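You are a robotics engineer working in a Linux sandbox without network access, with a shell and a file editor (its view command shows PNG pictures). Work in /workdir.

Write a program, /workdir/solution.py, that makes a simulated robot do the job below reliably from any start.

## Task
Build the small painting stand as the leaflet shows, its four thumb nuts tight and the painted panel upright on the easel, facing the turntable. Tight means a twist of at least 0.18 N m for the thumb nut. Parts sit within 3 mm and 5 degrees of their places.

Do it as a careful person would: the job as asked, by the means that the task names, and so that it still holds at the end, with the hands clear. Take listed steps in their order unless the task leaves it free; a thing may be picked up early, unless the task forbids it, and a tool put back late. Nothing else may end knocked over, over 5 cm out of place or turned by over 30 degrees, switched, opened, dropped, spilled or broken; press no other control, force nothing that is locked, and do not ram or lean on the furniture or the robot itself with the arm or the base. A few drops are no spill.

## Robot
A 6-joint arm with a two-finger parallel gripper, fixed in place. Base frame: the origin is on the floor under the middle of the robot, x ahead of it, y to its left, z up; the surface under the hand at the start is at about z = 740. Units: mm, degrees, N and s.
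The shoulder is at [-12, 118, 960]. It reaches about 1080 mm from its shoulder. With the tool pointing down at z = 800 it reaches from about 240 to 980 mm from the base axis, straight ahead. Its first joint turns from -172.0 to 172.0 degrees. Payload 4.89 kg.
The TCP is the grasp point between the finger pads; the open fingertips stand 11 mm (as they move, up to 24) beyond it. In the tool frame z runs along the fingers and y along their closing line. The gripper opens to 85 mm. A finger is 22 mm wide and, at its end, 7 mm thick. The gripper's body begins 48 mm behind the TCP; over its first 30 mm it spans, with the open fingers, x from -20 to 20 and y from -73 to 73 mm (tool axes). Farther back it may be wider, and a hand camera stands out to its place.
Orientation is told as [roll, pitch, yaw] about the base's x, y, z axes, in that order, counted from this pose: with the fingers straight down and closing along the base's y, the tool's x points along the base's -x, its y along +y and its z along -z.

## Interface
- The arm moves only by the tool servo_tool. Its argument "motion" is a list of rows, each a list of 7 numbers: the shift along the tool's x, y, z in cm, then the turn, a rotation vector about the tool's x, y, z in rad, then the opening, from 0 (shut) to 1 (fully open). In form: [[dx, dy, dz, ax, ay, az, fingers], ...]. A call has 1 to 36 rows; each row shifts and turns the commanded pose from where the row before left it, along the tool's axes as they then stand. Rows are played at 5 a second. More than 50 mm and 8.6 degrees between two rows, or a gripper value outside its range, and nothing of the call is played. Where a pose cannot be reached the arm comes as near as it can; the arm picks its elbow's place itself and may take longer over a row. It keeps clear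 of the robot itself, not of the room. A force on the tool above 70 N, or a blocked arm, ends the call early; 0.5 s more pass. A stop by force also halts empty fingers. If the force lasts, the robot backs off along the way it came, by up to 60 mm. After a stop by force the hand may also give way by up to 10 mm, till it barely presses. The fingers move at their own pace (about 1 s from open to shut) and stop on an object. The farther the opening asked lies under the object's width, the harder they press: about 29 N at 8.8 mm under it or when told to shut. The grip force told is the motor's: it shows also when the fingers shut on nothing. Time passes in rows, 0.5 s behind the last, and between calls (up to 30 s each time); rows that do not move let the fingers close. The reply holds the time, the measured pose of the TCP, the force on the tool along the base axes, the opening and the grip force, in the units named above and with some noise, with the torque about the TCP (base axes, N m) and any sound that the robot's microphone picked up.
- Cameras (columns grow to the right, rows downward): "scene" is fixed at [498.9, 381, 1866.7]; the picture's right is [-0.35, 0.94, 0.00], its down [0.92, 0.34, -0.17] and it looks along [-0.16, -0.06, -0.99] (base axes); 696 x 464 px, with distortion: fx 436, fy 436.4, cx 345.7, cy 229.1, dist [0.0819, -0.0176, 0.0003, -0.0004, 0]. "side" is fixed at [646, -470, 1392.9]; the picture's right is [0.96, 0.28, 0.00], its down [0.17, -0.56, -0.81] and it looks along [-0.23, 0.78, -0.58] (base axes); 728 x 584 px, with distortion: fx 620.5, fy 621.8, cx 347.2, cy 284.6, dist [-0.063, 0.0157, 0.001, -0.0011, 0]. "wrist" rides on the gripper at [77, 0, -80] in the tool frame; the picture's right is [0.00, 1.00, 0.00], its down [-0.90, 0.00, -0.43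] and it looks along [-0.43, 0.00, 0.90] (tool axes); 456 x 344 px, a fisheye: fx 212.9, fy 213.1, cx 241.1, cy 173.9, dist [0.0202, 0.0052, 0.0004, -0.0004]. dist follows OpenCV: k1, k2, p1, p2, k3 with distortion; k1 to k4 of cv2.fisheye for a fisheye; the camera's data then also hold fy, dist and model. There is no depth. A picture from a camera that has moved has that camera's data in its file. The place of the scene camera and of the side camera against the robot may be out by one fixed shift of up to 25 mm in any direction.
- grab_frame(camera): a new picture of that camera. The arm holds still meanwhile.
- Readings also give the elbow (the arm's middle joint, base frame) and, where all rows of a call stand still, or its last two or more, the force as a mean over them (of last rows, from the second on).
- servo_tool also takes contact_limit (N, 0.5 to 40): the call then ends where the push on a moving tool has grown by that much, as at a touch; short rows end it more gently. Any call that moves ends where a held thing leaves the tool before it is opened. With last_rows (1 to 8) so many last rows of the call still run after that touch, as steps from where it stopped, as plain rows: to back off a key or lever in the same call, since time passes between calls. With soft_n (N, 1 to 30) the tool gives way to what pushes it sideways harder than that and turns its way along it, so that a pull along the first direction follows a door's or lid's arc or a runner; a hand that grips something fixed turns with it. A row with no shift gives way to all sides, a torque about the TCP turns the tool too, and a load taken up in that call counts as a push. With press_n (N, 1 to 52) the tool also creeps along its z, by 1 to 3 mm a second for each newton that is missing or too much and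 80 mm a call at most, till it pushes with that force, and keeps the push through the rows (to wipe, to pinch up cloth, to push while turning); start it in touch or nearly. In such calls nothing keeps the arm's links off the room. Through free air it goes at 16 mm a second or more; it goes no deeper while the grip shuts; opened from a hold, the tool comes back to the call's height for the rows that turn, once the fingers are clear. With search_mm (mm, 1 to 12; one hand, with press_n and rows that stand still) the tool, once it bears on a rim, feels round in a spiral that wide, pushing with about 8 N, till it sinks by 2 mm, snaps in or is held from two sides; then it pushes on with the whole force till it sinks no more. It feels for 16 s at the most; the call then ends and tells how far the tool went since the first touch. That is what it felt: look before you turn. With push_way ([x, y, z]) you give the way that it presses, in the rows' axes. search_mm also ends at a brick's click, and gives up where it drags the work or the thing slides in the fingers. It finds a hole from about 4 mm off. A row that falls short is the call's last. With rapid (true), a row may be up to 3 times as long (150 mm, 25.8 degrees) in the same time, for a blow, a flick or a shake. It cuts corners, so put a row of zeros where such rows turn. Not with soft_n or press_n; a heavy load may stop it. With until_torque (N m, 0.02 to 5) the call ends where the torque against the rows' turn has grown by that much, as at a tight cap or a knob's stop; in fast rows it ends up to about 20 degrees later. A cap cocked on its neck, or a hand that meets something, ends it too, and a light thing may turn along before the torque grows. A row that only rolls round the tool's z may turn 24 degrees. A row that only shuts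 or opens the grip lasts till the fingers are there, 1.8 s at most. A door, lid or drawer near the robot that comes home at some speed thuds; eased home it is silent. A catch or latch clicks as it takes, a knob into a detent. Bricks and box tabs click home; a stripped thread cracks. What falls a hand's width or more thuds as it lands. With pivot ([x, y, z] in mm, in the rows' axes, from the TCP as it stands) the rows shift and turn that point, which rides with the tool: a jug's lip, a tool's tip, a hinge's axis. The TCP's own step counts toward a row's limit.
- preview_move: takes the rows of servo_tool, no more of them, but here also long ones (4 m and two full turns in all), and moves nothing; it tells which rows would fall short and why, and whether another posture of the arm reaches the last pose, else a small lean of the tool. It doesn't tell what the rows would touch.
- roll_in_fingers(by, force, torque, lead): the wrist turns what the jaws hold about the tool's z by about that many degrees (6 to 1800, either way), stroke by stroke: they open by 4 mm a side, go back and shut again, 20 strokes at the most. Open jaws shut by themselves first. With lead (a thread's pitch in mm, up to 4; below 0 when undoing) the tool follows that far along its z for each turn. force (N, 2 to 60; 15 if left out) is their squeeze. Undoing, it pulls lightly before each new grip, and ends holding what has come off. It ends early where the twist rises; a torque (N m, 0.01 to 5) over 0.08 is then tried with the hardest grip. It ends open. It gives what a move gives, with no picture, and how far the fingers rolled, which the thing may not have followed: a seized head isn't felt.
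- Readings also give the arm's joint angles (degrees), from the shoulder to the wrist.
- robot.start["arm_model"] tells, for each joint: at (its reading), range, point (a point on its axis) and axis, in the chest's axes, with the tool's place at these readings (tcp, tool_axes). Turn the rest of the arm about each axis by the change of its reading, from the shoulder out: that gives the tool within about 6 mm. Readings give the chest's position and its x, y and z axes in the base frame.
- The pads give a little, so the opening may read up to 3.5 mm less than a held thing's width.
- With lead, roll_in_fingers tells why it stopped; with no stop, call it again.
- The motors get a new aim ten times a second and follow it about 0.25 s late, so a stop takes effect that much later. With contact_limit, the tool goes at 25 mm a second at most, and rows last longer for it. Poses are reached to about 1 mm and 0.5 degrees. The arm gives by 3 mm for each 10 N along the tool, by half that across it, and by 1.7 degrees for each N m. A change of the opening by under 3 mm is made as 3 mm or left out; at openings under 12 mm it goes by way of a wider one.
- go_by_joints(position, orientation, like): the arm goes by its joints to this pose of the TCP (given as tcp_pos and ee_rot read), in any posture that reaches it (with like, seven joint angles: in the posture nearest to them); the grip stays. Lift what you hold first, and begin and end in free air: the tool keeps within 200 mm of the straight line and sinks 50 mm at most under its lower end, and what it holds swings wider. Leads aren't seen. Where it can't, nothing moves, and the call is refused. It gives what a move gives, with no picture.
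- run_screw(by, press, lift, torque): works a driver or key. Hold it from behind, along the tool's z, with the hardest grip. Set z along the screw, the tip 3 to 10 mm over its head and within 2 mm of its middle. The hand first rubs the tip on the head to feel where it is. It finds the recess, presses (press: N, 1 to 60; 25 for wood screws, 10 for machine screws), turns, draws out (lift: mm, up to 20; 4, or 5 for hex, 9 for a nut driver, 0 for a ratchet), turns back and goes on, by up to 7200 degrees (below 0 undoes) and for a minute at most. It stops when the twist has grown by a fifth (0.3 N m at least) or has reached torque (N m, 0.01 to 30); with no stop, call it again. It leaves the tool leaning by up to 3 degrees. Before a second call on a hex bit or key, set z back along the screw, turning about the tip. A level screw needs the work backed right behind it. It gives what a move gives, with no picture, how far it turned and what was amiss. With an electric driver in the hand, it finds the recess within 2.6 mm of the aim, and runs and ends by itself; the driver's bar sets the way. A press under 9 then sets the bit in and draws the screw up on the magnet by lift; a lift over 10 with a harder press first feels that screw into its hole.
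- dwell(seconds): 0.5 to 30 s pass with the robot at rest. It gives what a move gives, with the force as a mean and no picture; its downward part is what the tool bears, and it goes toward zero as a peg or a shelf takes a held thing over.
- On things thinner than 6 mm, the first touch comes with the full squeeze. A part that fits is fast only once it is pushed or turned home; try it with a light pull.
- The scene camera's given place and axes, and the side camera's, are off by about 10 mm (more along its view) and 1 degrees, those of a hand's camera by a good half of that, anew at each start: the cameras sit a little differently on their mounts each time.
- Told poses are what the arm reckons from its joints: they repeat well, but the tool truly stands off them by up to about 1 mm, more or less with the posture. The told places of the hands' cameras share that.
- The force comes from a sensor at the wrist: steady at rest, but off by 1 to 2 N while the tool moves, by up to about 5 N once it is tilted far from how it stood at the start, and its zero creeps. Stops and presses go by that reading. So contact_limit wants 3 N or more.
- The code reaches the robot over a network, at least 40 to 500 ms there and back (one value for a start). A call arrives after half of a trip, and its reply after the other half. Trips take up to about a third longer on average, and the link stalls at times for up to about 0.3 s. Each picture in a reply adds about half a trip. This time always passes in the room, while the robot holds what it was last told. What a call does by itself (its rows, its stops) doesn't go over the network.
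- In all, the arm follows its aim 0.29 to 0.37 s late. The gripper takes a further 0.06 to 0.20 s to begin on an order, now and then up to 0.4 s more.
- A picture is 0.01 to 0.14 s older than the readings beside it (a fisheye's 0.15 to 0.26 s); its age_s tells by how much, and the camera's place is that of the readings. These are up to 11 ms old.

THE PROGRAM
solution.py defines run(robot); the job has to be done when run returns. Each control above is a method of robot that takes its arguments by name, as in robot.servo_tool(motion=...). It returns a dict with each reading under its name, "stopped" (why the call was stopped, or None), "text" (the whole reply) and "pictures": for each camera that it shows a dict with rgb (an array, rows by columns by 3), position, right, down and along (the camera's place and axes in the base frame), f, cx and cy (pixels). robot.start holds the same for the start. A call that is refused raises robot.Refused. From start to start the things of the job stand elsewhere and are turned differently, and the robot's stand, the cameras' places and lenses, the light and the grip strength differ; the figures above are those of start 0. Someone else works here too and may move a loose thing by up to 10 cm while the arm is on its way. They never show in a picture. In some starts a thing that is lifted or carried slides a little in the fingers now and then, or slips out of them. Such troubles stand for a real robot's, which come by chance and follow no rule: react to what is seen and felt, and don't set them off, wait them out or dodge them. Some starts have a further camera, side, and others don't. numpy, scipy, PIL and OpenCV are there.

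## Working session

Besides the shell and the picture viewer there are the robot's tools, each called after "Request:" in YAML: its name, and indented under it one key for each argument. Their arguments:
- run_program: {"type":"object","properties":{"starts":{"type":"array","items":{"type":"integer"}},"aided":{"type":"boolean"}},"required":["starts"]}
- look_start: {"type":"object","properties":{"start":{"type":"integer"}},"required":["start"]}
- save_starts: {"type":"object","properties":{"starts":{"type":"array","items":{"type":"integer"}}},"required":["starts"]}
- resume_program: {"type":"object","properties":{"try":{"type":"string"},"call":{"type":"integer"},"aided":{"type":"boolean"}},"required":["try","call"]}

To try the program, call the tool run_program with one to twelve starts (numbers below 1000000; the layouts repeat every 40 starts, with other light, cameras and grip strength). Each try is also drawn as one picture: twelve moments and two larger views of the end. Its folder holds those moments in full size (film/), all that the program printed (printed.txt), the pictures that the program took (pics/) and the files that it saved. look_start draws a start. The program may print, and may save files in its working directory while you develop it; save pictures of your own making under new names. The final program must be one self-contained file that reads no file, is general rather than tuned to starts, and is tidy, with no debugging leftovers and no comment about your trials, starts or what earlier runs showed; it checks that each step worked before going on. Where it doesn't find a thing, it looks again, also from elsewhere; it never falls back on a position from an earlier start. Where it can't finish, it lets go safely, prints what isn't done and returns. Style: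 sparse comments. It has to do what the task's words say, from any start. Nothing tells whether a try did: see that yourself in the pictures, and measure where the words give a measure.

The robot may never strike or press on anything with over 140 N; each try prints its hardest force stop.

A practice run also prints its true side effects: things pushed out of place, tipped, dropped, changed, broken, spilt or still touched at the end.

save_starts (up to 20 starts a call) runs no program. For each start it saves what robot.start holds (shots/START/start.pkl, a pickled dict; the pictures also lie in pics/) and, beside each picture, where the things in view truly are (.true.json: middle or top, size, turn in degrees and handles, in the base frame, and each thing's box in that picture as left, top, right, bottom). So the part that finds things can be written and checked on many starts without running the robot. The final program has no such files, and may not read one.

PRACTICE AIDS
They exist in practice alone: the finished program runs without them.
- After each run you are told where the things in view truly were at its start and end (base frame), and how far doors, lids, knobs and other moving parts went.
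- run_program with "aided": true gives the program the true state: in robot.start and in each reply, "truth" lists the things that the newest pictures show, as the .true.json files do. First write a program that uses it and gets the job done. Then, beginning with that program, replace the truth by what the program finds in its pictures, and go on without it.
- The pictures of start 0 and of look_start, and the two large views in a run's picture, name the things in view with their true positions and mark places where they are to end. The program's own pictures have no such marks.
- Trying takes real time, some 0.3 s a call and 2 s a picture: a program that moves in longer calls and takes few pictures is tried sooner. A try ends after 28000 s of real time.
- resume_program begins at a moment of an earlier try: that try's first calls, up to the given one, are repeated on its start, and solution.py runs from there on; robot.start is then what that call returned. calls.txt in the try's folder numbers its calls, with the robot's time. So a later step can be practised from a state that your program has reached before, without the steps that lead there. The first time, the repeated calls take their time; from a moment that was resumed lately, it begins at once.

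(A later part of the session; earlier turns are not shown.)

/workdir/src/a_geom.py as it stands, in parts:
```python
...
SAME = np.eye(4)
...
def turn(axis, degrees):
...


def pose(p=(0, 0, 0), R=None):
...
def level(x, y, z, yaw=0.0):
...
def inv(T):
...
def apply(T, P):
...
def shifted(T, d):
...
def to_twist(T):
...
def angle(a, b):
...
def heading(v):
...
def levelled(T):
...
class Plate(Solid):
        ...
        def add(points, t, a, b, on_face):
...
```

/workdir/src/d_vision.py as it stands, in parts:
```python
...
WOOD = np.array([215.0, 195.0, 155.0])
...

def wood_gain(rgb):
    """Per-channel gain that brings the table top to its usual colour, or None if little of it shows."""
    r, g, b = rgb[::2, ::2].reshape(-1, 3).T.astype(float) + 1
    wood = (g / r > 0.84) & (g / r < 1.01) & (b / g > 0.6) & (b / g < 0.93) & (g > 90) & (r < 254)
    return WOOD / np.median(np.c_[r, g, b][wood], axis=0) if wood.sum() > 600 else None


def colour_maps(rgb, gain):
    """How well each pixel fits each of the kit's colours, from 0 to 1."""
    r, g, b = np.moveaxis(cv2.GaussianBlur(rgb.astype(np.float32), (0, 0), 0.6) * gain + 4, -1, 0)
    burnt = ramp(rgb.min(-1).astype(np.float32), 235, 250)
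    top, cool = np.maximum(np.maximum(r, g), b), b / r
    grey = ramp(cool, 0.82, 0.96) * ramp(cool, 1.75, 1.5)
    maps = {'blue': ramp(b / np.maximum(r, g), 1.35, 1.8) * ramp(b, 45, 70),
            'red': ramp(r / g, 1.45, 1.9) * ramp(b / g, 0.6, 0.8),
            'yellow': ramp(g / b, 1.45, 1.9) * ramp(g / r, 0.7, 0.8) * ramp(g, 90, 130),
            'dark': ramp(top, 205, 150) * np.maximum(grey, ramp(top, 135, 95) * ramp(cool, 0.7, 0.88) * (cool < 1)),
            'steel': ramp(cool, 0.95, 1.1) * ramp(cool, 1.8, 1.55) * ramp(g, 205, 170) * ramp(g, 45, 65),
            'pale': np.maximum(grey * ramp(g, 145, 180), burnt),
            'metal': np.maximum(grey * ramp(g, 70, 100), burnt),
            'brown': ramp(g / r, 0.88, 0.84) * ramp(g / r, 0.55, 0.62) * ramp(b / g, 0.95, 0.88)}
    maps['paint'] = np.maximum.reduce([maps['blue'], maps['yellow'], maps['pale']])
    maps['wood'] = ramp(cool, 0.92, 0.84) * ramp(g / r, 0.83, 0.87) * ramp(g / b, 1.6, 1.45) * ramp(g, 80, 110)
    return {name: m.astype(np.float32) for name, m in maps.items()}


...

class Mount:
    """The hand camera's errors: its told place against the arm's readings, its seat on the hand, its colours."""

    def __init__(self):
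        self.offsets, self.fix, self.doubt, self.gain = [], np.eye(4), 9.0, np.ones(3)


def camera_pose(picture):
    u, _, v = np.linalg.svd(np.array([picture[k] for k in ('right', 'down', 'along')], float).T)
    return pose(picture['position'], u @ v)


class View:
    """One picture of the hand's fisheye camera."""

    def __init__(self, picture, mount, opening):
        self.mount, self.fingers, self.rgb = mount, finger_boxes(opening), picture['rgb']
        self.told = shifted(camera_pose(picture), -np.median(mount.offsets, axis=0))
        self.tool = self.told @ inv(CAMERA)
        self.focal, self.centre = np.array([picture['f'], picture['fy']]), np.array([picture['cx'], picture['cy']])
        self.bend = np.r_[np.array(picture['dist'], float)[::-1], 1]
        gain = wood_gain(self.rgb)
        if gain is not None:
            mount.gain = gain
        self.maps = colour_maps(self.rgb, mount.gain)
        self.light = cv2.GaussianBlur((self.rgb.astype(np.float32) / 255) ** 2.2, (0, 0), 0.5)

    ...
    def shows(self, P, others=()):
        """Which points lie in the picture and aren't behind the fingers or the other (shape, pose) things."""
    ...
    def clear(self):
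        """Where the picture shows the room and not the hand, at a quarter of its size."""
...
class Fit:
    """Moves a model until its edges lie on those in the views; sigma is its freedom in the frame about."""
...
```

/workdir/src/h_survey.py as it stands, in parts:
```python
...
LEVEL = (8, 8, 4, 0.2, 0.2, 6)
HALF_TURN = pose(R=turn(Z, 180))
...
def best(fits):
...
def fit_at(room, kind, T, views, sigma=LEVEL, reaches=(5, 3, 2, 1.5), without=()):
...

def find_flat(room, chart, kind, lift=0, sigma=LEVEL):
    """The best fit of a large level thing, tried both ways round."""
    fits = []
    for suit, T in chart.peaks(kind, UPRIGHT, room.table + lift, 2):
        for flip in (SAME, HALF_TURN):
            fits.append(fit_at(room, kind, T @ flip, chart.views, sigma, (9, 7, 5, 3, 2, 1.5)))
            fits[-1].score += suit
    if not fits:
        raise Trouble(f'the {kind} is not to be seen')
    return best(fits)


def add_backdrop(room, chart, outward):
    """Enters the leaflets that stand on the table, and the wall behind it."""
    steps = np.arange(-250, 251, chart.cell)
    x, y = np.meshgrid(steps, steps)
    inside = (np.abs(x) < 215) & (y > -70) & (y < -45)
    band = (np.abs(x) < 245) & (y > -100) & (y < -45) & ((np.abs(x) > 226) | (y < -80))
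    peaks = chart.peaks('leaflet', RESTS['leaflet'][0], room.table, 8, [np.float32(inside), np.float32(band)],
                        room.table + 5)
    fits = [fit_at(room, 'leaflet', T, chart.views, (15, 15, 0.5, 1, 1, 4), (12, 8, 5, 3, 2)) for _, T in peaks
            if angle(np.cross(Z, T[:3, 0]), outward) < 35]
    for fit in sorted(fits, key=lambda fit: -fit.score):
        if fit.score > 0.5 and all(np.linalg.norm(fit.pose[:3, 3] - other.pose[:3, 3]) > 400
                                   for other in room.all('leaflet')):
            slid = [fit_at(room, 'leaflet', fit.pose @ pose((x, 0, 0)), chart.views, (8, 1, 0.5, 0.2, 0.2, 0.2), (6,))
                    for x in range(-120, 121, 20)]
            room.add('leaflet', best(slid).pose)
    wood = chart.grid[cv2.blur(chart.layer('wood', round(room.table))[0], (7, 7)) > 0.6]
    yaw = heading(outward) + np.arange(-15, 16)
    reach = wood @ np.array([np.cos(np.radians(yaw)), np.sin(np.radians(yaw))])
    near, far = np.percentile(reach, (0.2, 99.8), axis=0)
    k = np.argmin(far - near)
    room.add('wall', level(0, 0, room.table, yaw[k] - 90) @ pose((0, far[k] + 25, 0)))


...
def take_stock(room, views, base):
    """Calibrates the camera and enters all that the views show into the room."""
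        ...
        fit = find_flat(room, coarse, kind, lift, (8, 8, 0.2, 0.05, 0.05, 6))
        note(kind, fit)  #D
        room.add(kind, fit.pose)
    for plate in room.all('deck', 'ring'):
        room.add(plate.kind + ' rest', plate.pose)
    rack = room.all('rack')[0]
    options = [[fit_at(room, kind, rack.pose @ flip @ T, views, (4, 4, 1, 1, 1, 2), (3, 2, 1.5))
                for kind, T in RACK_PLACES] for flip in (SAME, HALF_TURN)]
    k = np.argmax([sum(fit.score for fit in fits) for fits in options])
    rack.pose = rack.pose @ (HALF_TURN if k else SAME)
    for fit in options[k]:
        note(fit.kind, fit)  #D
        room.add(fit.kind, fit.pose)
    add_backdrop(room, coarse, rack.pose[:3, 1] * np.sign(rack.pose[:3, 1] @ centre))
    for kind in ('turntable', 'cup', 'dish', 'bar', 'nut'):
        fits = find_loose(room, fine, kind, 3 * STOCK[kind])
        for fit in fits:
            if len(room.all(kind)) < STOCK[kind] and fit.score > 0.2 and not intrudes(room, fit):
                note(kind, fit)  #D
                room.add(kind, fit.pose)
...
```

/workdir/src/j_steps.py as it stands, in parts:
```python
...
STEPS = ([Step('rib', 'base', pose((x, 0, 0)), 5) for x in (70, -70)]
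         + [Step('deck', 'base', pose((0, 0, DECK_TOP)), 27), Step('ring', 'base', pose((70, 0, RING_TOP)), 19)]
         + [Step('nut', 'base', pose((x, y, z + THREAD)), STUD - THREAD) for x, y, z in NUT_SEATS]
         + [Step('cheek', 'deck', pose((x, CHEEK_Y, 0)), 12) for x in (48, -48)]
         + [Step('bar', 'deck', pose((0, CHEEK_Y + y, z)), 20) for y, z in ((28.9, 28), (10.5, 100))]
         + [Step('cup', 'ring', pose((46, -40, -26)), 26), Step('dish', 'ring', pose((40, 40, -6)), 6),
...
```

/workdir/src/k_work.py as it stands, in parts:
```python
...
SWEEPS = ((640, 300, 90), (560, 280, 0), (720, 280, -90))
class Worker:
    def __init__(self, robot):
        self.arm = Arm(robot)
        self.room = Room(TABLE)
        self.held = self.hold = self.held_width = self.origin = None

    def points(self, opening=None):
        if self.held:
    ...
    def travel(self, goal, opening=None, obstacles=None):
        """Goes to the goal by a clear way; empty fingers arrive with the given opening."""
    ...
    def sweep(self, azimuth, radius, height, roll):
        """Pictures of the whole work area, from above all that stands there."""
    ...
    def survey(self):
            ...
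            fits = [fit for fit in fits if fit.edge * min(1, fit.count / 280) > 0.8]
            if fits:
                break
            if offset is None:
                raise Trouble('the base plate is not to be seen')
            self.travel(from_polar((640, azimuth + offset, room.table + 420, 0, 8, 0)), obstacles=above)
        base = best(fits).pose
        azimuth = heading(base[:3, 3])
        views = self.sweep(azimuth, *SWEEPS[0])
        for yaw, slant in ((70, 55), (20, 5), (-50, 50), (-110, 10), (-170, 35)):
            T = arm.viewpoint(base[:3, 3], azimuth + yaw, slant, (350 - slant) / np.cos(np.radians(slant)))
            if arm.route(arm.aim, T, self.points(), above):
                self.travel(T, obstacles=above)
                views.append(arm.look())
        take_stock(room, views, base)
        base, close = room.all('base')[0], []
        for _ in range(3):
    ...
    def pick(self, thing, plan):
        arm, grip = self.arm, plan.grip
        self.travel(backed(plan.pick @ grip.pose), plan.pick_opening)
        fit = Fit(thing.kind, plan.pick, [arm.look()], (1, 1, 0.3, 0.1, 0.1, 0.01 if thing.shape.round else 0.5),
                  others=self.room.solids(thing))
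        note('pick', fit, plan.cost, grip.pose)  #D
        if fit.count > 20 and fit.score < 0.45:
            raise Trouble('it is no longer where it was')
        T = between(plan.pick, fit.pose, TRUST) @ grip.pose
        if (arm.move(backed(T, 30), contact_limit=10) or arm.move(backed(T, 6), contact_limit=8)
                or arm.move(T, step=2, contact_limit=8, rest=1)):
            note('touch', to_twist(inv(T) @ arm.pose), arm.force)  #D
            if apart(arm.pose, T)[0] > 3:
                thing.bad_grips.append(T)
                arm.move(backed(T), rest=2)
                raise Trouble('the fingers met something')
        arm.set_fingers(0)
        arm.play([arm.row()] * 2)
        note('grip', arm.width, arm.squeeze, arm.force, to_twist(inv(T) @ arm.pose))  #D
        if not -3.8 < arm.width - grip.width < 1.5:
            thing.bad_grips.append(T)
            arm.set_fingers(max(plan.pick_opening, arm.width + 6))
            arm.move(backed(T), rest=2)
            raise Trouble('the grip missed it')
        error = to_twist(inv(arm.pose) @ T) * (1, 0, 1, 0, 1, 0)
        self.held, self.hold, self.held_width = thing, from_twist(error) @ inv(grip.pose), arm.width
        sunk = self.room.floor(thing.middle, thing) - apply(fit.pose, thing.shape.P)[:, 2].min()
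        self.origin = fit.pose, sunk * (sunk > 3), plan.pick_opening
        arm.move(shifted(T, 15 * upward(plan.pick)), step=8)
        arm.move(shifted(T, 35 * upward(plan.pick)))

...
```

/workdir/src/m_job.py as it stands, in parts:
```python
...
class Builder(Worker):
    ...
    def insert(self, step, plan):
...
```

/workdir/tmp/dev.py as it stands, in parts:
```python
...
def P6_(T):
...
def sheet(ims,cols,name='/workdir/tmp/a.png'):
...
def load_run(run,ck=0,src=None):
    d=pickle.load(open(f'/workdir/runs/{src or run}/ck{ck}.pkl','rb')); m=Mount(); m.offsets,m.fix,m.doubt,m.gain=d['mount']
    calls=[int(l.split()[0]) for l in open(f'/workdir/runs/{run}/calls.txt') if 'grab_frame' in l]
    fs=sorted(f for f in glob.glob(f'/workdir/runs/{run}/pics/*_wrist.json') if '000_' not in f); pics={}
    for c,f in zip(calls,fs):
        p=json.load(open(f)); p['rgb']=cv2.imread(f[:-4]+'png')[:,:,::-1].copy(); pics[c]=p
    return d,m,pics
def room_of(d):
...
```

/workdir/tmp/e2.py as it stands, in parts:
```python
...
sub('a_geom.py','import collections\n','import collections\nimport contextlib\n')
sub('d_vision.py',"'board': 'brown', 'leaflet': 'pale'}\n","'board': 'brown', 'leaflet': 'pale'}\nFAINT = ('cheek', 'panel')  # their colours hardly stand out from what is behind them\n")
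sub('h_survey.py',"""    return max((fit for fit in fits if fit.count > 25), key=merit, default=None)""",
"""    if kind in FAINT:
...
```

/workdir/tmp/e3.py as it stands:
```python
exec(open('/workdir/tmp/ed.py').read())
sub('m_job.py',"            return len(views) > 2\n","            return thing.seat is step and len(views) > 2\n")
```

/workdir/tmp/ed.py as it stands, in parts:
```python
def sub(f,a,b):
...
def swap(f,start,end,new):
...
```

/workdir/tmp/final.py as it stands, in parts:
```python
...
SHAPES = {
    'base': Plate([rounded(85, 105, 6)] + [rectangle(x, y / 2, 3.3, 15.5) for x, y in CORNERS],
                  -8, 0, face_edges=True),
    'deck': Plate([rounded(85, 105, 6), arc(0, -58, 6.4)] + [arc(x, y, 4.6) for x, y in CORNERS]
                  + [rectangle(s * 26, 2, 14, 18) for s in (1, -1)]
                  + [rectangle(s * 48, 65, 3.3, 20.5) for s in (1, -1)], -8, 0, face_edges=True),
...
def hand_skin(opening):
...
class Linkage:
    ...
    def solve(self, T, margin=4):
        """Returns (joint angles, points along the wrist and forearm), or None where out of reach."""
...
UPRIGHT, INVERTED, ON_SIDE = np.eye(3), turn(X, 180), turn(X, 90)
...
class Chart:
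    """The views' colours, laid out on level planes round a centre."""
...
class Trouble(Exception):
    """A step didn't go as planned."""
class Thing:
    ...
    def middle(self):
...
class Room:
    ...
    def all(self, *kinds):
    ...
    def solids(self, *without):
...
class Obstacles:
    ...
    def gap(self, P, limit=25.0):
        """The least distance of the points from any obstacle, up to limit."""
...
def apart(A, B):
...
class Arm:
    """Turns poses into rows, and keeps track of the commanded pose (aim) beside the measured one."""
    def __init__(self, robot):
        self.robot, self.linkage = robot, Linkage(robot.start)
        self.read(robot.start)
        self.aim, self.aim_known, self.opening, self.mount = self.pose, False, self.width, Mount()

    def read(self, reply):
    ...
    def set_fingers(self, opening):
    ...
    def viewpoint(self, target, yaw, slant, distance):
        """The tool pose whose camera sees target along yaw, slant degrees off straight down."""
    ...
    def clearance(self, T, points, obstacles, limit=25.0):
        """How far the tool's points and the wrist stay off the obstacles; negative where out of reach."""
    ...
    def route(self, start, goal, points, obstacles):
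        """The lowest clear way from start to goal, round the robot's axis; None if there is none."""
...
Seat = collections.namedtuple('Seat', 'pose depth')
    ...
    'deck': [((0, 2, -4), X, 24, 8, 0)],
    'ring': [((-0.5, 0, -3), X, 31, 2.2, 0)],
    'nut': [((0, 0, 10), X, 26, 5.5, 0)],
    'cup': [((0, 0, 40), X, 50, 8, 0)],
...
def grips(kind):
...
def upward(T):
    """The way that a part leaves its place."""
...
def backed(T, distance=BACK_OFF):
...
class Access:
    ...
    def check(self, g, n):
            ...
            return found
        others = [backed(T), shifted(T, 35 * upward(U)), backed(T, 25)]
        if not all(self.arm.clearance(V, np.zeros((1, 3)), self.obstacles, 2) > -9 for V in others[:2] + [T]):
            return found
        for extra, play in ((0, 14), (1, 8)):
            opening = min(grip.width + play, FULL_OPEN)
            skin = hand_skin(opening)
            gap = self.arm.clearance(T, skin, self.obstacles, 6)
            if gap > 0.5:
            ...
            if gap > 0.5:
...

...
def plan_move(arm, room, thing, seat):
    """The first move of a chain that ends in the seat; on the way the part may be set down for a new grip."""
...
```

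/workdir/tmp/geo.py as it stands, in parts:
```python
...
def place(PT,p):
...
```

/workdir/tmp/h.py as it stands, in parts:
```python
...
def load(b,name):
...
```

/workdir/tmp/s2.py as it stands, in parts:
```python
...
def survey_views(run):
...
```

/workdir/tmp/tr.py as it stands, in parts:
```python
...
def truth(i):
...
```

View /workdir/tmp/a.png

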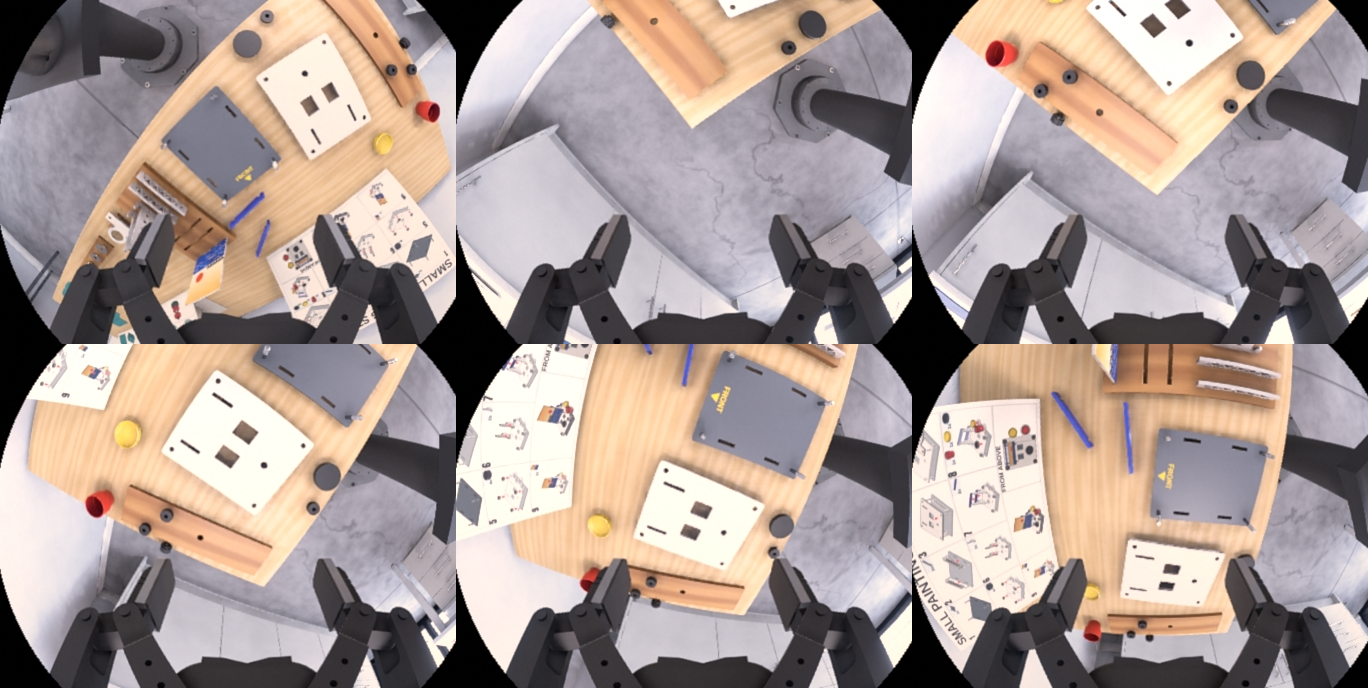

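```bash
cd /workdir && cp -r src tmp/src_bak4 && cat tmp/ed.py && cat > tmp/p1.py <<'EOF'
exec(open('/workdir/tmp/ed.py').read())
swap('d_vision','def wood_gain(rgb):','def colour_maps','''def tints(rgb):
    """The well-lit pixels, and how their colours depart from the table top's usual one."""
    pixels = rgb[::2, ::2].reshape(-1, 3) + 1.0
    pixels = pixels[(pixels[:, 1] > 90) & (pixels[:, 0] < 254)]
    return pixels, np.diff(np.log(pixels / WOOD), axis=1)


''')
swap('d_vision','class Mount:','def camera_pose','''class Mount:
    """The hand camera's errors: its told place against the arm's readings, its seat on the hand, its colours."""

    def __init__(self, rgb):
        self.offsets, self.fix, self.doubt, self.gain = [], np.eye(4), 9.0, np.ones(3)
        bins = np.linspace(-0.175, 0.175, 36)
        counts = cv2.GaussianBlur(np.histogram2d(*tints(rgb)[1].T, bins)[0], (0, 0), 2, borderType=cv2.BORDER_CONSTANT)
        self.cast = bins[list(np.unravel_index(counts.argmax(), counts.shape))] + 0.005

    def balance(self, rgb):
        """Per-channel gain that brings the table top to its usual colour; the last one if little of it shows."""
        pixels, tint = tints(rgb)
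        wood = (np.abs(tint - self.cast) < 0.05).all(1)
        if wood.sum() > 600:
            self.gain = WOOD / np.median(pixels[wood], axis=0)
        return self.gain


''')
sub('d_vision','''        gain = wood_gain(self.rgb)
        if gain is not None:
            mount.gain = gain
        self.maps = colour_maps(self.rgb, mount.gain)
''','''        self.maps = colour_maps(self.rgb, mount.balance(self.rgb))
''')
sub('g_arm','''        self.aim, self.aim_known, self.opening, self.mount = self.pose, False, self.width, Mount()
''','''        self.aim, self.aim_known, self.opening = self.pose, False, self.width
        self.mount = Mount(robot.start['pictures']['wrist']['rgb'])
''')
EOF
sed -n 1,20p tmp/ed.py >/dev/null; python3 tmp/p1.py
sed -i "s|m=Mount(); m.offsets,m.fix,m.doubt,m.gain=d\['mount'\]|m=Mount(cv2.imread(f'/workdir/runs/{run}/pics/000_wrist.png')[:,:,::-1]); m.offsets,m.fix,m.doubt,m.gain=d['mount']|" tmp/dev.py
cat > tmp/s1.py <<'EOF'
exec(open('/workdir/tmp/dev.py').read())
for i in range(52):
    f=f'shots/{i}/start.pkl'
    rgb=pickle.load(open(f,'rb'))['pictures']['wrist']['rgb'] if i<40 else cv2.imread(f'runs/025_start{i}/pics/000_wrist.png')[:,:,::-1]
    m=Mount(rgb); t=tints(rgb)[1]; n=(np.abs(t-m.cast)<.05).all(1).sum(); n2=(np.abs(t)<.175).all(1).sum()
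    print(i,(m.cast*100).round().astype(int),(WOOD/m.balance(rgb)).round().astype(int),n,round(n/n2,2),end=' | ')
EOF
python3 tmp/s1.py
```

```text
def sub(f,a,b):
    f='/workdir/src/'+f
    s=open(f).read(); assert a in s,(f,a[:70]); open(f,'w').write(s.replace(a,b,1))
def swap(f,start,end,new):
    f='/workdir/src/'+f; s=open(f).read(); i=s.index(start); j=s.index(end,i+1) if end else len(s)
    open(f,'w').write(s[:i]+new+s[j:])Traceback (most recent call last):
  File "/workdir/tmp/p1.py", line 2, in <module>
    swap('d_vision','def wood_gain(rgb):','def colour_maps','''def tints(rgb):
    ~~~~^^^^^^^^^^^^^^^^^^^^^^^^^^^^^^^^^^^^^^^^^^^^^^^^^^^^^^^^^^^^^^^^^^^^^^
        """The well-lit pixels, and how their colours depart from the table top's usual one."""
        ^^^^^^^^^^^^^^^^^^^^^^^^^^^^^^^^^^^^^^^^^^^^^^^^^^^^^^^^^^^^^^^^^^^^^^^^^^^^^^^^^^^^^^^
    ...<4 lines>...
    
    
    ''')
    ^^^^
  File "<string>", line 5, in swap
FileNotFoundError: [Errno 2] No such file or directory: '/workdir/src/d_vision'
Traceback (most recent call last):
  File "/workdir/tmp/s1.py", line 5, in <module>
    m=Mount(rgb); t=tints(rgb)[1]; n=(np.abs(t-m.cast)<.05).all(1).sum(); n2=(np.abs(t)<.175).all(1).sum()
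TypeError: Mount.__init__() takes 1 positional argument but 2 were given
```

```bash
cd /workdir && sed -i "s|f='/workdir/src/'+f|f='/workdir/src/'+f+('' if f.endswith('.py') else '.py')|" tmp/ed.py && python3 tmp/p1.py && python3 tmp/s1.py
```

```text
0 [-1  5] [238 214 178] 5152 0.67 | 1 [3 6] [217 203 171] 8316 0.73 | 2 [ 1 -2] [235 215 167] 7558 0.72 | 3 [0 2] [206 187 151] 9749 0.72 | 4 [3 7] [202 188 160] 9515 0.69 | 5 [3 8] [193 181 155] 7109 0.72 | 6 [6 7] [204 196 166] 10776 0.8 | 7 [0 5] [212 192 159] 11116 0.64 | 8 [-1  4] [212 190 155] 10655 0.81 | 9 [0 6] [231 209 176] 7272 0.74 | 10 [2 8] [198 183 156] 6008 0.74 | 11 [4 7] [202 190 161] 9422 0.78 | 12 [1 3] [219 200 163] 9556 0.75 | 13 [5 9] [218 208 180] 9023 0.74 | 14 [1 5] [232 213 177] 6114 0.7 | 15 [1 5] [207 190 158] 10769 0.73 | 16 [5 8] [202 192 164] 10256 0.79 | 17 [0 6] [232 210 177] 10143 0.75 | 18 [2 5] [223 205 171] 8997 0.73 | 19 [4 8] [196 184 158] 9369 0.71 | 20 [5 9] [220 210 183] 3447 0.67 | 21 [2 8] [211 195 167] 8478 0.73 | 22 [3 7] [219 205 174] 7231 0.68 | 23 [ 3 11] [192 179 159] 7471 0.81 | 24 [5 7] [223 212 180] 8844 0.73 | 25 [4 4] [192 182 150] 9293 0.78 | 26 [1 7] [224 204 173] 4181 0.73 | 27 [2 7] [240 223 189] 3827 0.67 | 28 [1 7] [201 184 156] 9203 0.65 | 29 [1 4] [231 211 172] 9621 0.78 | 30 [3 7] [206 192 163] 9557 0.76 | 31 [6 8] [201 193 166] 8686 0.68 | 32 [-3  3] [242 212 173] 2265 0.45 | 33 [-1  5] [204 182 151] 7494 0.73 | 34 [1 4] [237 216 177] 4521 0.6 | 35 [0 5] [230 208 173] 4699 0.64 | 36 [3 6] [221 206 173] 8821 0.75 | 37 [3 7] [238 221 188] 5860 0.62 | 38 [-2  2] [213 190 153] 7716 0.73 | 39 [1 6] [233 212 178] 5199 0.72 | 40 [2 5] [195 180 149] 10094 0.73 | 41 [-11  -1] [237 193 152] 2753 0.65 | 42 [6 9] [208 200 172] 9491 0.76 | 43 [3 6] [200 186 155] 9118 0.72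 | 44 [-1  5] [233 209 174] 6593 0.72 | 45 [-1  8] [233 209 179] 7446 0.78 | 46 [2 3] [210 193 158] 5129 0.65 | 47 [0 7] [219 198 168] 7058 0.71 | 48 [4 6] [227 213 178] 10168 0.79 | 49 [ 9 11] [215 213 189] 9492 0.75 | 50 [-1  1] [227 204 164] 6715 0.68 | 51 [-1 14] [236 213 194] 4096 0.78 | 
```

```bash
cd /workdir && cat > tmp/p2.py <<'EOF'
exec(open('/workdir/tmp/ed.py').read())
sub('d_vision','np.linspace(-0.175, 0.175, 36)','np.linspace(-0.2, 0.2, 41)')
swap('h_survey','def find_flat(','def add_backdrop','''def find_flat(room, chart, kind, lift=0, sigma=LEVEL):
    """The best fit of a large level thing, tried both ways round."""
    fits = []
    for suit, T in chart.peaks(kind, UPRIGHT, room.table + lift, 5):
        for flip in (SAME, HALF_TURN):
            fits.append(fit_at(room, kind, T @ flip, chart.views, sigma, (9, 7, 5, 3, 2, 1.5)))
            fits[-1].score += suit + fits[-1].edge
    fit = best(fit for fit in fits if fit.edge > 0.25 and fit.count > 100)
    if not fit:
        raise Trouble(f'the {kind} is not to be seen')
    return fit


''')
sub('h_survey','''    k = np.argmax([sum(fit.score for fit in fits) for fits in options])
''','''    k = np.argmax([sum(fit.score for fit in fits) for fits in options])
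    if np.median([fit.edge for fit in options[k]]) < 0.5:
        raise Trouble('the parts in the rack are not to be seen')
''')
sub('k_work','''        self.held = self.hold = self.held_width = self.origin = None
''','''        self.held = self.hold = self.held_width = self.origin = None
        self.sweeps = itertools.cycle(SWEEPS)
''')
sub('k_work','views = self.sweep(azimuth, *SWEEPS[0])','views = self.sweep(azimuth, *next(self.sweeps))')
EOF
python3 tmp/p2.py; cat > tmp/s4.py <<'EOF'
__name__='x'
exec(open('/workdir/tmp/s2.py').read())
LOG=[]
def note(*a): LOG.append(a)
for run in sys.argv[1:]:
    t0=time.time(); LOG.clear()
    d,m0,ps=survey_views(run); m=Mount(cv2.imread(f'/workdir/runs/{run}/pics/000_wrist.png')[:,:,::-1]); m.offsets=m0.offsets
    views=[View(p,m,85) for p in ps]; room=Room(740); view=views[0]
    peaks = Chart([view], view.tool[:3, 3], 600, 4.0).peaks('base', UPRIGHT, room.table + 3, 3)
    fits = [Fit('base', T, [view], (15, 15, 15, 1.5, 1.5, 5), (8, 5, 3, 2)) for _, T in peaks]
    q=max(fit.edge * min(1, fit.count / 280) for fit in fits)
    try: take_stock(room,views[1:],best(fits).pose)
    except Trouble as t: print(run,'TROUBLE',t)
    old=[(k,apply(T,SHAPES[k].middle)) for k,T,s in d['things']]
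    out=[]
    for a in LOG:
        if hasattr(a[-1],'matches'):
            f=a[-1]; p=apply(f.pose,SHAPES[f.kind].middle); e=min([np.linalg.norm(p-q) for k,q in old if k==f.kind],default=999)
            out.append(f'{f.kind[:4]}{f.edge*100:.0f}/{f.colour*100:.0f}'+(f'!{e:.0f}' if e>5 else ''))
    print(run[4:],f'{q:.2f}',' '.join(out),len(room.all('leaflet')),len(room.spots),f'{time.time()-t0:.0f}s',flush=True)
EOF
(python3 tmp/s4.py 025_start4{0,1,2,3,4,5} > tmp/o1.txt 2>&1 &) ; python3 tmp/s4.py 025_start4{6,7,8,9} 025_start5{0,1} > tmp/o2.txt 2>&1; sleep 15; cat tmp/o1.txt tmp/o2.txt
```

```text
start40 0.84 boar43/39 ring97/86 rack63/35 rib77/85 rib86/85 chee81/57 chee83/66 pane73/21 turn99/78 cup67/72 dish60/64 bar98/81 bar84/87 nut95/70 nut100/65 nut96/51 nut99/48 2 306 48s
start41 0.96 boar38/51 ring94/85 rack75/27!614 rib80/85!529 rib85/82!567 chee78/57!675 chee85/61!715 pane82/37!651 turn100/73 cup83/74 dish67/75 bar96/68 bar95/64 nut98/57 nut99/48!85 nut99/42!64 nut69/52 2 291 46s
start42 0.95 boar48/48 ring97/86 rack74/23 rib77/83 rib79/72 chee76/59 chee82/59 pane81/20 turn100/86 cup72/77 dish76/78 bar91/68 bar81/70 nut100/68 nut95/69 nut96/66 nut92/61 2 266 45s
start43 0.89 boar53/41 ring96/81 rack63/27 rib75/79 rib81/75 chee70/54 chee70/52 pane49/7 turn100/78 cup65/77 dish35/57 bar93/75 bar82/58 nut100/58 nut96/59 nut99/50 nut93/55 2 349 47s
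start44 0.98 boar46/55 ring98/87 rack79/26 rib82/79 rib82/78 chee76/58 chee85/57 pane81/32 turn100/64 cup89/73 dish79/64 bar98/83 bar95/75 nut98/62 nut98/62 nut97/61 nut93/60 1 254 46s
025_start46 TROUBLE the rack is not to be seen
start46 0.47 boar26/15!68 ring28/13!608 0 0 17s
start47 0.79 boar40/49 ring87/74 rack71/26 rib83/85 rib87/82 chee74/54 chee82/56 pane75/7 turn100/83 cup71/75 dish69/66 bar93/74 bar96/51 nut97/67 nut98/60 nut96/59 nut90/59 1 156 52s
start48 0.82 boar48/48 ring94/82 rack76/24 rib73/70 rib84/76 chee70/49 chee79/55 pane48/25 turn99/78 cup67/72 dish66/65 bar96/77 bar87/50 nut100/64 nut99/61 nut93/53 nut94/48 2 379 47s
start49 0.89 boar51/45 ring98/66 rack69/30 rib77/73 rib84/78 chee77/49 chee80/55 pane80/14 turn99/83 cup77/73 dish60/79 bar89/80 bar97/32 nut96/70 nut98/67 nut91/58 nut93/54 1 371 46s
start50 0.92 boar43/55 ring84/74 rack80/26 rib84/88 rib87/79 chee78/57 chee85/66 pane82/15 turn99/84 cup73/73 dish82/71 bar94/71 bar84/65 nut99/64 nut100/61 nut96/64 nut93/46 2 256 45s
start51 0.96 boar40/47 ring76/62 rack54/32 rib70/73 rib82/73 chee72/47 chee80/57 pane79/29 turn100/79 cup60/71 dish68/62 bar88/80 bar82/84 nut97/66 nut99/61 nut89/55 nut91/49 2 395 47s
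```

```bash
cd /workdir && grep -l "true.json" tmp/*.py; grep -l "plan_move" tmp/*.py; cat tmp/t21.py | head -70
```

```text
tmp/tr.py
tmp/d48.py
tmp/final.py
tmp/sol_025.py
tmp/t5.py
exec(open('/workdir/tmp/dev.py').read())
sys.path.insert(0,'/workdir/tmp')
from tr import truth
ims=[]
for run,i in (('022_start15',15),('021_start1',1)):
    d,m,pics=load_run(run,0)
    r=room_of(d); nuts=r.all('nut'); r.things=[t for t in r.things if t.kind!='nut']
    cs=[c for c in sorted(pics) if c<=d['call']][:-3]
    views=[View(pics[c],m,85) for c in cs]
    print(i,[t['centre'] for t in truth(i) if 'nut' in t['name']])
    base=r.all('base')[0].pose; centre = unit(base[:3, 3] * (1, 1, 0)) * 580
    fine=Chart(views,centre,600,2.5)
    for R in RESTS['nut']:
        print([(round(float(s),2),apply(T,SHAPES['nut'].middle)[:2].round().tolist()) for s,T in fine.peaks('nut',R,r.table+5,16)])
    for f in find_loose(r,fine,'nut',12)[:12]: print(show(f))
    v,s=fine.layer('dark',round(r.table+13)); ims.append(np.dstack([v*255]*3).astype(np.uint8))
    w,s=fine.layer('wood',round(r.table)); ims[-1][...,2]=np.maximum(ims[-1][...,2],w*90)
sheet(ims,2)
```

```bash
cd /workdir && cat tmp/t5.py tmp/tr.py; python3 -c "
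import sys; sys.path.insert(0,'tmp')
from tr import truth
for t in truth(2): print({k:v for k,v in t.items() if k!='box'})" | cut -c1-220
```

```text
exec(open('/workdir/tmp/dev.py').read())
import time
class R: pass
for i in map(int,sys.argv[1:]):
    s=pickle.load(open(f'/workdir/shots/{i}/start.pkl','rb')); r=R(); r.start=s
    items,table,fix=pickle.load(open(f'/workdir/tmp/room{i}.pkl','rb'))
    arm=Arm(r); room=Room(table); room.spots=pickle.load(open(f'/workdir/tmp/spots{i}.pkl','rb'))
    for k,T in items: room.add(k,T)
    out=[]
    for st in STEPS:
        t=time.time()
        seat=Seat(room.all(st.support)[0].pose@st.seat,st.depth)
        ob=lambda th:-Obstacles(room.solids(th,*room.all('rack','board'))).gap(th.middle[None]+(0,0,60),90)
        th=min([th for th in room.all(st.kind) if th.seat is None],key=ob); txt=st.kind
        if th.kind=='bar' and abs(th.pose[2,3]-748)<6 and th.pose[2,2]>.9: th.pose[2,3]=table+11
        if th.kind=='bar' and abs(th.pose[2,2])<.2: th.pose=resting('bar',aligning(th.pose[:3,1]*np.sign(th.pose[2,1]),Z)@th.pose[:3,:3],*th.middle[:2],table)
        for n in range(4):
            q=plan_move(arm,room,th,seat)
            if not q: txt+=' STUCK'; break
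            direct=q.seat is seat
            txt+=f' [c{q.cost:.1f} l{angle((q.pick@q.grip.pose)[:3,2],-Z):.0f}/{angle((q.place@q.grip.pose)[:3,2],-Z):.0f} o{q.pick_opening:.0f}]'
            th.pose=q.place
            if direct: break
        th.pose=seat.pose; th.seat=st
        out.append(txt+f' {time.time()-t:.0f}s')
    print(i,'; '.join(out))
import json,glob
def truth(i):
    T={}
    for f in sorted(glob.glob(f'/workdir/shots/{i}/pics/*.true.json')):
        for t in json.load(open(f))['things']:
            T[(t['name'],tuple(t['centre']))]=t
    return list(T.values())
if __name__=='__main__':
  for i in range(40):
    T=truth(i)
    o=[]
    for n in ['steel base plate','deck plate','ring arm','truss rib','easel cheek','cross bar','painted panel']:
        for t in T:
            if t['name']==n: o.append(f"{n.split()[-1][:4]}{tuple(int(x) for x in t['centre'])}{int(t['yaw'])}"+(f"t{t['tilt']}" if t['tilt'] else ''))
    print(i,len(T),' '.join(o).replace(', ',','))
  print(set((t['name'],tuple(t['size'])) for i in range(40) for t in truth(i)))
{'name': 'steel base plate', 'centre': [436.0, 350.0, 772.0], 'size': [170.0, 210.0, 64.0], 'yaw': 25.0, 'tilt': 0, 'foot_top_z': [740.0, 804.0]}
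{'name': 'truss rib', 'centre': [448.0, 125.0, 768.0], 'size': [6.0, 144.0, 31.0], 'yaw': -45.0, 'tilt': 0, 'foot_top_z': [753.0, 784.0]}
{'name': 'truss rib', 'centre': [476.0, 97.0, 768.0], 'size': [6.0, 144.0, 31.0], 'yaw': -45.0, 'tilt': 0, 'foot_top_z': [753.0, 784.0]}
{'name': 'deck plate', 'centre': [220.0, 471.0, 758.0], 'size': [170.0, 210.0, 8.0], 'yaw': -40.0, 'tilt': 0, 'foot_top_z': [754.0, 762.0]}
{'name': 'ring arm', 'centre': [745.0, 118.0, 757.0], 'size': [94.0, 204.0, 6.0], 'yaw': -38.0, 'tilt': 0, 'foot_top_z': [754.0, 760.0]}
{'name': 'easel cheek', 'centre': [508.0, 73.0, 812.0], 'size': [6.0, 80.0, 132.0], 'yaw': -45.0, 'tilt': 0, 'foot_top_z': [746.0, 878.0]}
{'name': 'easel cheek', 'centre': [537.0, 45.0, 812.0], 'size': [6.0, 80.0, 132.0], 'yaw': -45.0, 'tilt': 0, 'foot_top_z': [746.0, 878.0]}
{'name': 'cross bar', 'centre': [625.0, 361.0, 751.0], 'size': [124.0, 6.0, 22.0], 'yaw': 138.0, 'tilt': 0, 'foot_top_z': [740.0, 762.0]}
{'name': 'cross bar', 'centre': [699.0, 283.0, 751.0], 'size': [124.0, 6.0, 22.0], 'yaw': 24.0, 'tilt': 0, 'foot_top_z': [740.0, 762.0]}
{'name': 'small turntable', 'centre': [391.0, 558.0, 750.0], 'size': [54.0, 54.0, 20.0], 'yaw': 116.0, 'tilt': 0, 'foot_top_z': [740.0, 760.0]}
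{'name': 'rinse cup', 'centre': [223.0, 778.0, 766.0], 'size': [50.0, 50.0, 52.0], 'yaw': 73.0, 'tilt': 0, 'foot_top_z': [740.0, 792.0]}
{'name': 'palette dish', 'centre': [139.0, 629.0, 762.0], 'size': [52.0, 52.0, 19.0], 'yaw': -45.0, 'tilt': 0, 'foot_top_z': [752.0, 771.0]}
{'name': 'painted panel', 'centre': [632.0, 225.0, 834.0], 'size': [127.0, 4.0, 178.0], 'yaw': -45.0, 'tilt': 3, 'foot_top_z': [745.0, 923.0]}
{'name': 'thumb nut', 'centre': [-4.0, 436.0, 748.0], 'size': [26.0, 26.0, 16.0], 'yaw': -171.0, 'tilt': 0, 'foot_top_z': [740.0, 756.0]}
{'name': 'thumb nut', 'centre': [36.0, 405.0, 748.0], 'size': [26.0, 26.0, 16.0], 'yaw': 95.0, 'tilt': 0, 'foot_top_z': [740.0, 756.0]}
{'name': 'thumb nut', 'centre': [319.0, 644.0, 748.0], 'size': [26.0, 26.0, 16.0], 'yaw': 38.0, 'tilt': 0, 'foot_top_z': [740.0, 756.0]}
```

```bash
cd /workdir && cat > tmp/p3.py <<'EOF'
exec(open('/workdir/tmp/ed.py').read())
sub('i_grips',"""    'ring': [((-0.5, 0, -3), X, 31, 2.2, 0)],
""","""    'ring': [((-0.5, 0, -3), X, 31, 2.2, 0), ((5.3, -40, -3), X, 42.6, 2.2, 1)],
""")
sub('i_grips',"""        others = [backed(T), shifted(T, 35 * upward(U)), backed(T, 25)]
        if not all(self.arm.clearance(V, np.zeros((1, 3)), self.obstacles, 2) > -9 for V in others[:2] + [T]):
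            return found
""","""        others = [backed(T), shifted(T, 35 * upward(U)), backed(T, 25)]
        if not all(self.arm.clearance(V, np.zeros((1, 3)), self.obstacles, 2) > -9 for V in others[:2] + [T]):
            return found
        if T[2, 2] > -0.97:
            above = (shifted(V, rise * Z) for V in others[:2] for rise in (45, 100))
            others += filter(self.arm.linkage.solve, above)
""")
sub('k_work',"""        self.travel(backed(plan.pick @ grip.pose), plan.pick_opening)
        fit =""","""        thing.bad_grips.append(plan.pick @ grip.pose)
        self.travel(backed(plan.pick @ grip.pose), plan.pick_opening)
        fit =""")
sub('k_work',"""            if apart(arm.pose, T)[0] > 3:
                thing.bad_grips.append(T)
""","""            if apart(arm.pose, T)[0] > 3:
""")
sub('k_work',"""            thing.bad_grips.append(T)
            arm.set_fingers(max(""","""            arm.set_fingers(max(""")
sub('k_work',"""        error = to_twist(inv(arm.pose) @ T) * (1, 0, 1, 0, 1, 0)
""","""        thing.bad_grips.pop()
        error = to_twist(inv(arm.pose) @ T) * (1, 0, 1, 0, 1, 0)
""")
EOF
python3 tmp/p3.py; sed -i 's/bad_grips/failed_grips/g' src/*.py
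cat > tmp/layout.py <<'EOF'
sys.path.insert(0,'/workdir/tmp')
from tr import truth
NAMES={'steel base plate':'base','truss rib':'rib','deck plate':'deck','ring arm':'ring','easel cheek':'cheek','cross bar':'bar','small turntable':'turntable','rinse cup':'cup','palette dish':'dish','painted panel':'panel','thumb nut':'nut'}
def true_room(i):
    ref=room_of(pickle.load(open('/workdir/runs/025_start42/ck0.pkl','rb')))
    ts=[t for t in truth(i) if t['name'] in NAMES]
    base=[t for t in ts if 'base' in t['name']][0]; room=Room(base['foot_top_z'][0])
    for t in ts:
        k=NAMES[t['name']]; R=turn(Z,t['yaw'])@turn(X,t['tilt'] if k!='panel' else 0)
        if k=='base': T=level(*t['centre'][:2],room.table+11,t['yaw'])
        else: T=pose(t['centre'],R)@pose(-SHAPES[k].middle)
        if all(np.linalg.norm(o.pose[:3,3]-T[:3,3])>3 for o in room.all(k)): room.add(k,T)
    ribs=room.all('rib'); ch=room.all('cheek')
    mid=lambda r:np.mean([t.pose[:3,3] for t in r.all('rib','cheek')],0)
    D=pose(mid(room),ch[0].pose[:3,:3])@inv(pose(mid(ref),ref.all('cheek')[0].pose[:3,:3])); D=levelled(D); D[2,3]=room.table-ref.table
    for t in ref.all('rack','leaflet','wall'): room.add(t.kind,D@t.pose)
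    for p in room.all('deck','ring'): room.add(p.kind+' rest',p.pose)
    room.spots=np.c_[apply(D,ref.spots*(1,1,0))[:,:2],ref.spots[:,2]]
    return room
EOF
cat > tmp/pl.py <<'EOF'
exec(open('/workdir/tmp/dev.py').read()); exec(open('/workdir/tmp/layout.py').read())
class R: pass
for i in map(int,sys.argv[1:]):
    R.start=pickle.load(open(f'/workdir/shots/{i}/start.pkl','rb')); arm=Arm(R); room=true_room(i); out=[]; t0=time.time()
    for st in STEPS:
        seat=Seat(room.all(st.support)[0].pose@st.seat,st.depth)
        ob=lambda th:-Obstacles(room.solids(th)).gap(th.middle[None]+(0,0,90),90)
        cands=[th for th in room.all(st.kind) if th.seat is None]
        if not cands: continue
        th=min(cands,key=ob); txt=''; worst=0
        for n in range(4):
            q=plan_move(arm,room,th,seat)
            if not q: txt+=' STUCK'; break
            direct=q.seat is seat; T=q.pick@q.grip.pose
            start=arm.viewpoint(th.middle,heading(th.middle),14,260)
            if arm.linkage.solve(start) and not arm.route(start,backed(T),hand_skin(q.pick_opening),Obstacles(room.solids(),room.table)): txt+=' NOWAY'
            pts=np.vstack([hand_skin(q.grip.width),apply(inv(q.grip.pose),th.shape.P)])
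            if not arm.route(shifted(T,35*upward(q.pick)),shifted(q.place,(q.seat.depth+15)*upward(q.place))@q.grip.pose,pts,Obstacles(room.solids(th),room.table)): txt+=' NOCARRY'
            if not direct or q.cost>6.5 or st.kind=='ring' and q.grip.width>40: txt+=f"[c{q.cost:.0f} l{angle(T[:3,2],-Z):.0f}/{angle((q.place@q.grip.pose)[:3,2],-Z):.0f} w{q.grip.width:.0f}]"
            th.pose=q.place
            if direct: break
        th.pose=seat.pose; th.seat=st
        if txt: out.append(st.kind+txt)
    print(i,f'{time.time()-t0:.0f}s','; '.join(out),flush=True)
EOF
(python3 tmp/pl.py $(seq 0 2 38) > tmp/o1.txt 2>&1 &) ; timeout 570 python3 tmp/pl.py $(seq 1 2 39) > tmp/o2.txt 2>&1; sleep 5; sort -n tmp/o1.txt tmp/o2.txt
```

```text
0 22s bar[c14 l30/30 w6]
1 20s nut[c8 l42/50 w26]
2 6s ring STUCK
3 10s bar[c14 l40/40 w6]
4 10s cup STUCK
5 13s bar STUCK
6 24s nut[c4 l37/10 w26]; bar[c13 l30/30 w6]
7 7s bar[c9 l10/10 w6]
8 18s bar[c13 l10/10 w22] NOWAY[c13 l50/40 w22][c8 l70/20 w6]
9 8s 
10 8s 
11 11s bar[c15 l40/40 w6]
12 9s turntable STUCK
13 11s 
14 9s ring STUCK; bar STUCK
15 8s nut[c8 l50/40 w26]
16 12s 
17 5s 
18 12s ring STUCK; bar[c14 l40/40 w6]
19 8s ring STUCK; nut[c2 l10/10 w26]
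20 6s 
21 14s bar[c14 l40/40 w6]; bar STUCK
22 8s cup[c2 l25/10 w50][c5 l60/30 w50]
23 11s ring STUCK
24 7s 
25 12s nut[c8 l50/40 w26]
26 8s 
27 10s 
28 7s 
29 23s bar[c7 l0/0 w6]
30 7s 
31 8s nut[c13 l33/60 w26]
32 10s bar[c5 l0/0 w6]
33 6s cup[c4 l10/70 w50]
34 19s bar[c11 l30/30 w6]; bar[c14 l40/40 w6]
35 10s nut[c8 l40/50 w26]; cup[c4 l10/70 w50]
36 8s bar STUCK
37 6s 
39 12s nut[c3 l10/10 w26]
```

```bash
cd /workdir && cat tmp/o1.txt | tail -1; cat > tmp/pl2.py <<'EOF'
exec(open('/workdir/tmp/dev.py').read()); exec(open('/workdir/tmp/layout.py').read())
class R: pass
print([(P6_(g.pose).tolist(),g.width,round(g.cost,1)) for g in grips('ring')])
for i,kind in [(2,'ring'),(14,'ring'),(18,'ring'),(19,'ring'),(23,'ring'),(4,'cup'),(12,'turntable'),(5,'bar'),(14,'bar'),(21,'bar'),(36,'bar')]:
    R.start=pickle.load(open(f'/workdir/shots/{i}/start.pkl','rb')); arm=Arm(R); room=true_room(i)
    for th in room.all(kind):
        print(i,kind,P6_(th.pose),'rel rack',P6_(inv(room.all('rack')[0].pose)@th.pose)[[0,1,2,5]],'r',np.hypot(*th.middle[:2]).round(),[(t.kind,round(g)) for t in room.things if t is not th and (g:=Obstacles([(t.shape,t.pose)]).gap(apply(th.pose,th.shape.P),40))<40])
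        if kind=='ring':
            for grip in grips(kind):
                T=th.pose@grip.pose
                print('    ',grip.width,[(t.kind,round(g,1)) for t in room.things if t is not th and (g:=min(Obstacles([(t.shape,t.pose)]).gap(apply(V,hand_skin(grip.width+8))) for V in (T,backed(T),backed(T,25))))<6])
EOF
python3 tmp/pl2.py | sed 's/np.float64//g'
```

```text
38 13s bar[c5 l0/0 w6]
[([-0.5, 0.0, 18.18, 180.0, 0.0, 90.0], 31, (0.0)), ([-0.5, 0.0, 19.68, 180.0, 0.0, 90.0], 31, (1.4)), ([-0.5, 0.0, 18.18, 180.0, 0.0, -90.0], 31, (0.0)), ([-0.5, 0.0, 19.68, 180.0, 0.0, -90.0], 31, (1.4))]
2 ring [720.6  137.06 760.     0.     0.   -38.  ] rel rack [126.01 129.8    1.76   6.9 ] r 754.0 [('rack', 29), ('ring rest', 5)]
     31 [('panel', (-1.5))]
     31 [('panel', (-1.5))]
     31 [('panel', (-1.5))]
     31 [('panel', (-1.5))]
14 ring [555.73 121.51 760.     0.     0.   -44.  ] rel rack [120.17 -47.62   1.73   0.9 ] r 587.0 [('rack', 24), ('ring rest', 5)]
     31 [('cheek', (-3.0))]
     31 [('cheek', (-3.0))]
     31 [('cheek', (-3.0))]
     31 [('cheek', (-3.0))]
18 ring [699.28 242.9  760.     0.     0.   -40.  ] rel rack [127.24 -27.77   1.73   3.9 ] r 757.0 [('rack', 26), ('ring rest', 5)]
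     31 [('cheek', (-0.9))]
     31 [('cheek', (-0.9))]
     31 [('cheek', (-0.9))]
     31 [('cheek', (-0.9))]
19 ring [648.94 212.48 760.     0.     0.   -39.  ] rel rack [124.39 -31.43   1.73   4.9 ] r 700.0 [('rack', 21), ('ring rest', 5)]
     31 [('cheek', (-2.3))]
     31 [('cheek', (-2.3))]
     31 [('cheek', (-2.3))]
     31 [('cheek', (-2.3))]
23 ring [750.36 170.11 760.     0.     0.   -43.  ] rel rack [122.52 -44.61   1.73  -0.1 ] r 787.0 [('rack', 28), ('ring rest', 5)]
     31 [('cheek', (-2.2))]
     31 [('cheek', (-2.2))]
     31 [('cheek', (-2.2))]
     31 [('cheek', (-2.2))]
4 cup [302.99 881.99 740.     0.     0.    31.  ] rel rack [-503.85  295.17  -17.7    67.9 ] r 933.0 [('leaflet', -1)]
12 turntable [324.   894.99 740.     0.     0.   134.  ] rel rack [-523.92  287.7   -17.69 -179.1 ] r 952.0 [('leaflet', -1)]
5 bar [ 585.  342.  740.    0.    0. -120.] rel rack [-114.98   29.35  -18.07  -75.1 ] r 678.0 [('rib', 35), ('rack', 18)]
5 bar [421. 272. 740.   0.   0. -19.] rel rack [-181.73 -136.    -18.05   25.9 ] r 501.0 []
14 bar [ 474.  329.  740.    0.    0. -135.] rel rack [-84.2   41.67 -18.09 -90.1 ] r 577.0 [('base', 34), ('rib', 19), ('panel', 31), ('rack', 3)]
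14 bar [584. 470. 740.   0.   0. 148.] rel rack [-105.81  219.19  -18.03 -167.1 ] r 750.0 []
21 bar [707. 397. 740.   0.   0. -44.] rel rack [-13.7  161.17 -18.12  -0.1 ] r 811.0 [('panel', 27), ('rack', 6)]
21 bar [663. 331. 751.   0.   0. -44.] rel rack [ 0.37 83.1  -7.15 -0.1 ] r 741.0 [('rack', -1)]
36 bar [ 445.  232.  740.    0.    0. -133.] rel rack [-86.3  -47.6  -18.11 -88.1 ] r 502.0 [('rib', 19), ('bar', 39), ('rack', 4)]
36 bar [ 356.  210.  740.    0.    0. -138.] rel rack [-133.81 -126.01  -18.08  -93.1 ] r 413.0 [('bar', 39)]
```

```bash
cd /workdir && cat > tmp/p4.py <<'EOF'
exec(open('/workdir/tmp/ed.py').read())
sub('i_grips',"""((5.3, -40, -3), X, 42.6, 2.2, 1)],
""","""((46, -40, -3), Y, 64, 2.2, 2)]
    + [((-0.5, y, -3), X, 31, 2.2, 1) for y in (-78, 78)],
""")
EOF
python3 tmp/p4.py; ls -d runs/*start21 runs/*start5 runs/*start14 runs/*start36 2>/dev/null; cat > tmp/v3.py <<'EOF'
exec(open('/workdir/tmp/dev.py').read()); exec(open('/workdir/tmp/layout.py').read())
ims=[]
for i in (5,14,21,36):
    s=pickle.load(open(f'shots/{i}/start.pkl','rb'))
    p=s['pictures']['scene']; j=json.load(open(glob.glob(f'shots/{i}/pics/*scene.true.json')[0]))
    b=np.array([t['box'] for t in j['things'] if t['name']=='cross bar']); c=(b[:,:2].min(0)+b[:,2:].max(0))/2
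    ims.append(cv2.resize(cv2.getRectSubPix(p['rgb'][:,:,::-1].copy(),(200,170),tuple(map(float,c))),None,fx=3,fy=3,interpolation=cv2.INTER_CUBIC))
sheet(ims,2)
EOF
python3 tmp/v3.py
```

```text
runs/014_start21
runs/015_start21
runs/016_start21
runs/017_start21
runs/018_start21
runs/019_start21
runs/020_start21
runs/021_start21
runs/022_start21
```

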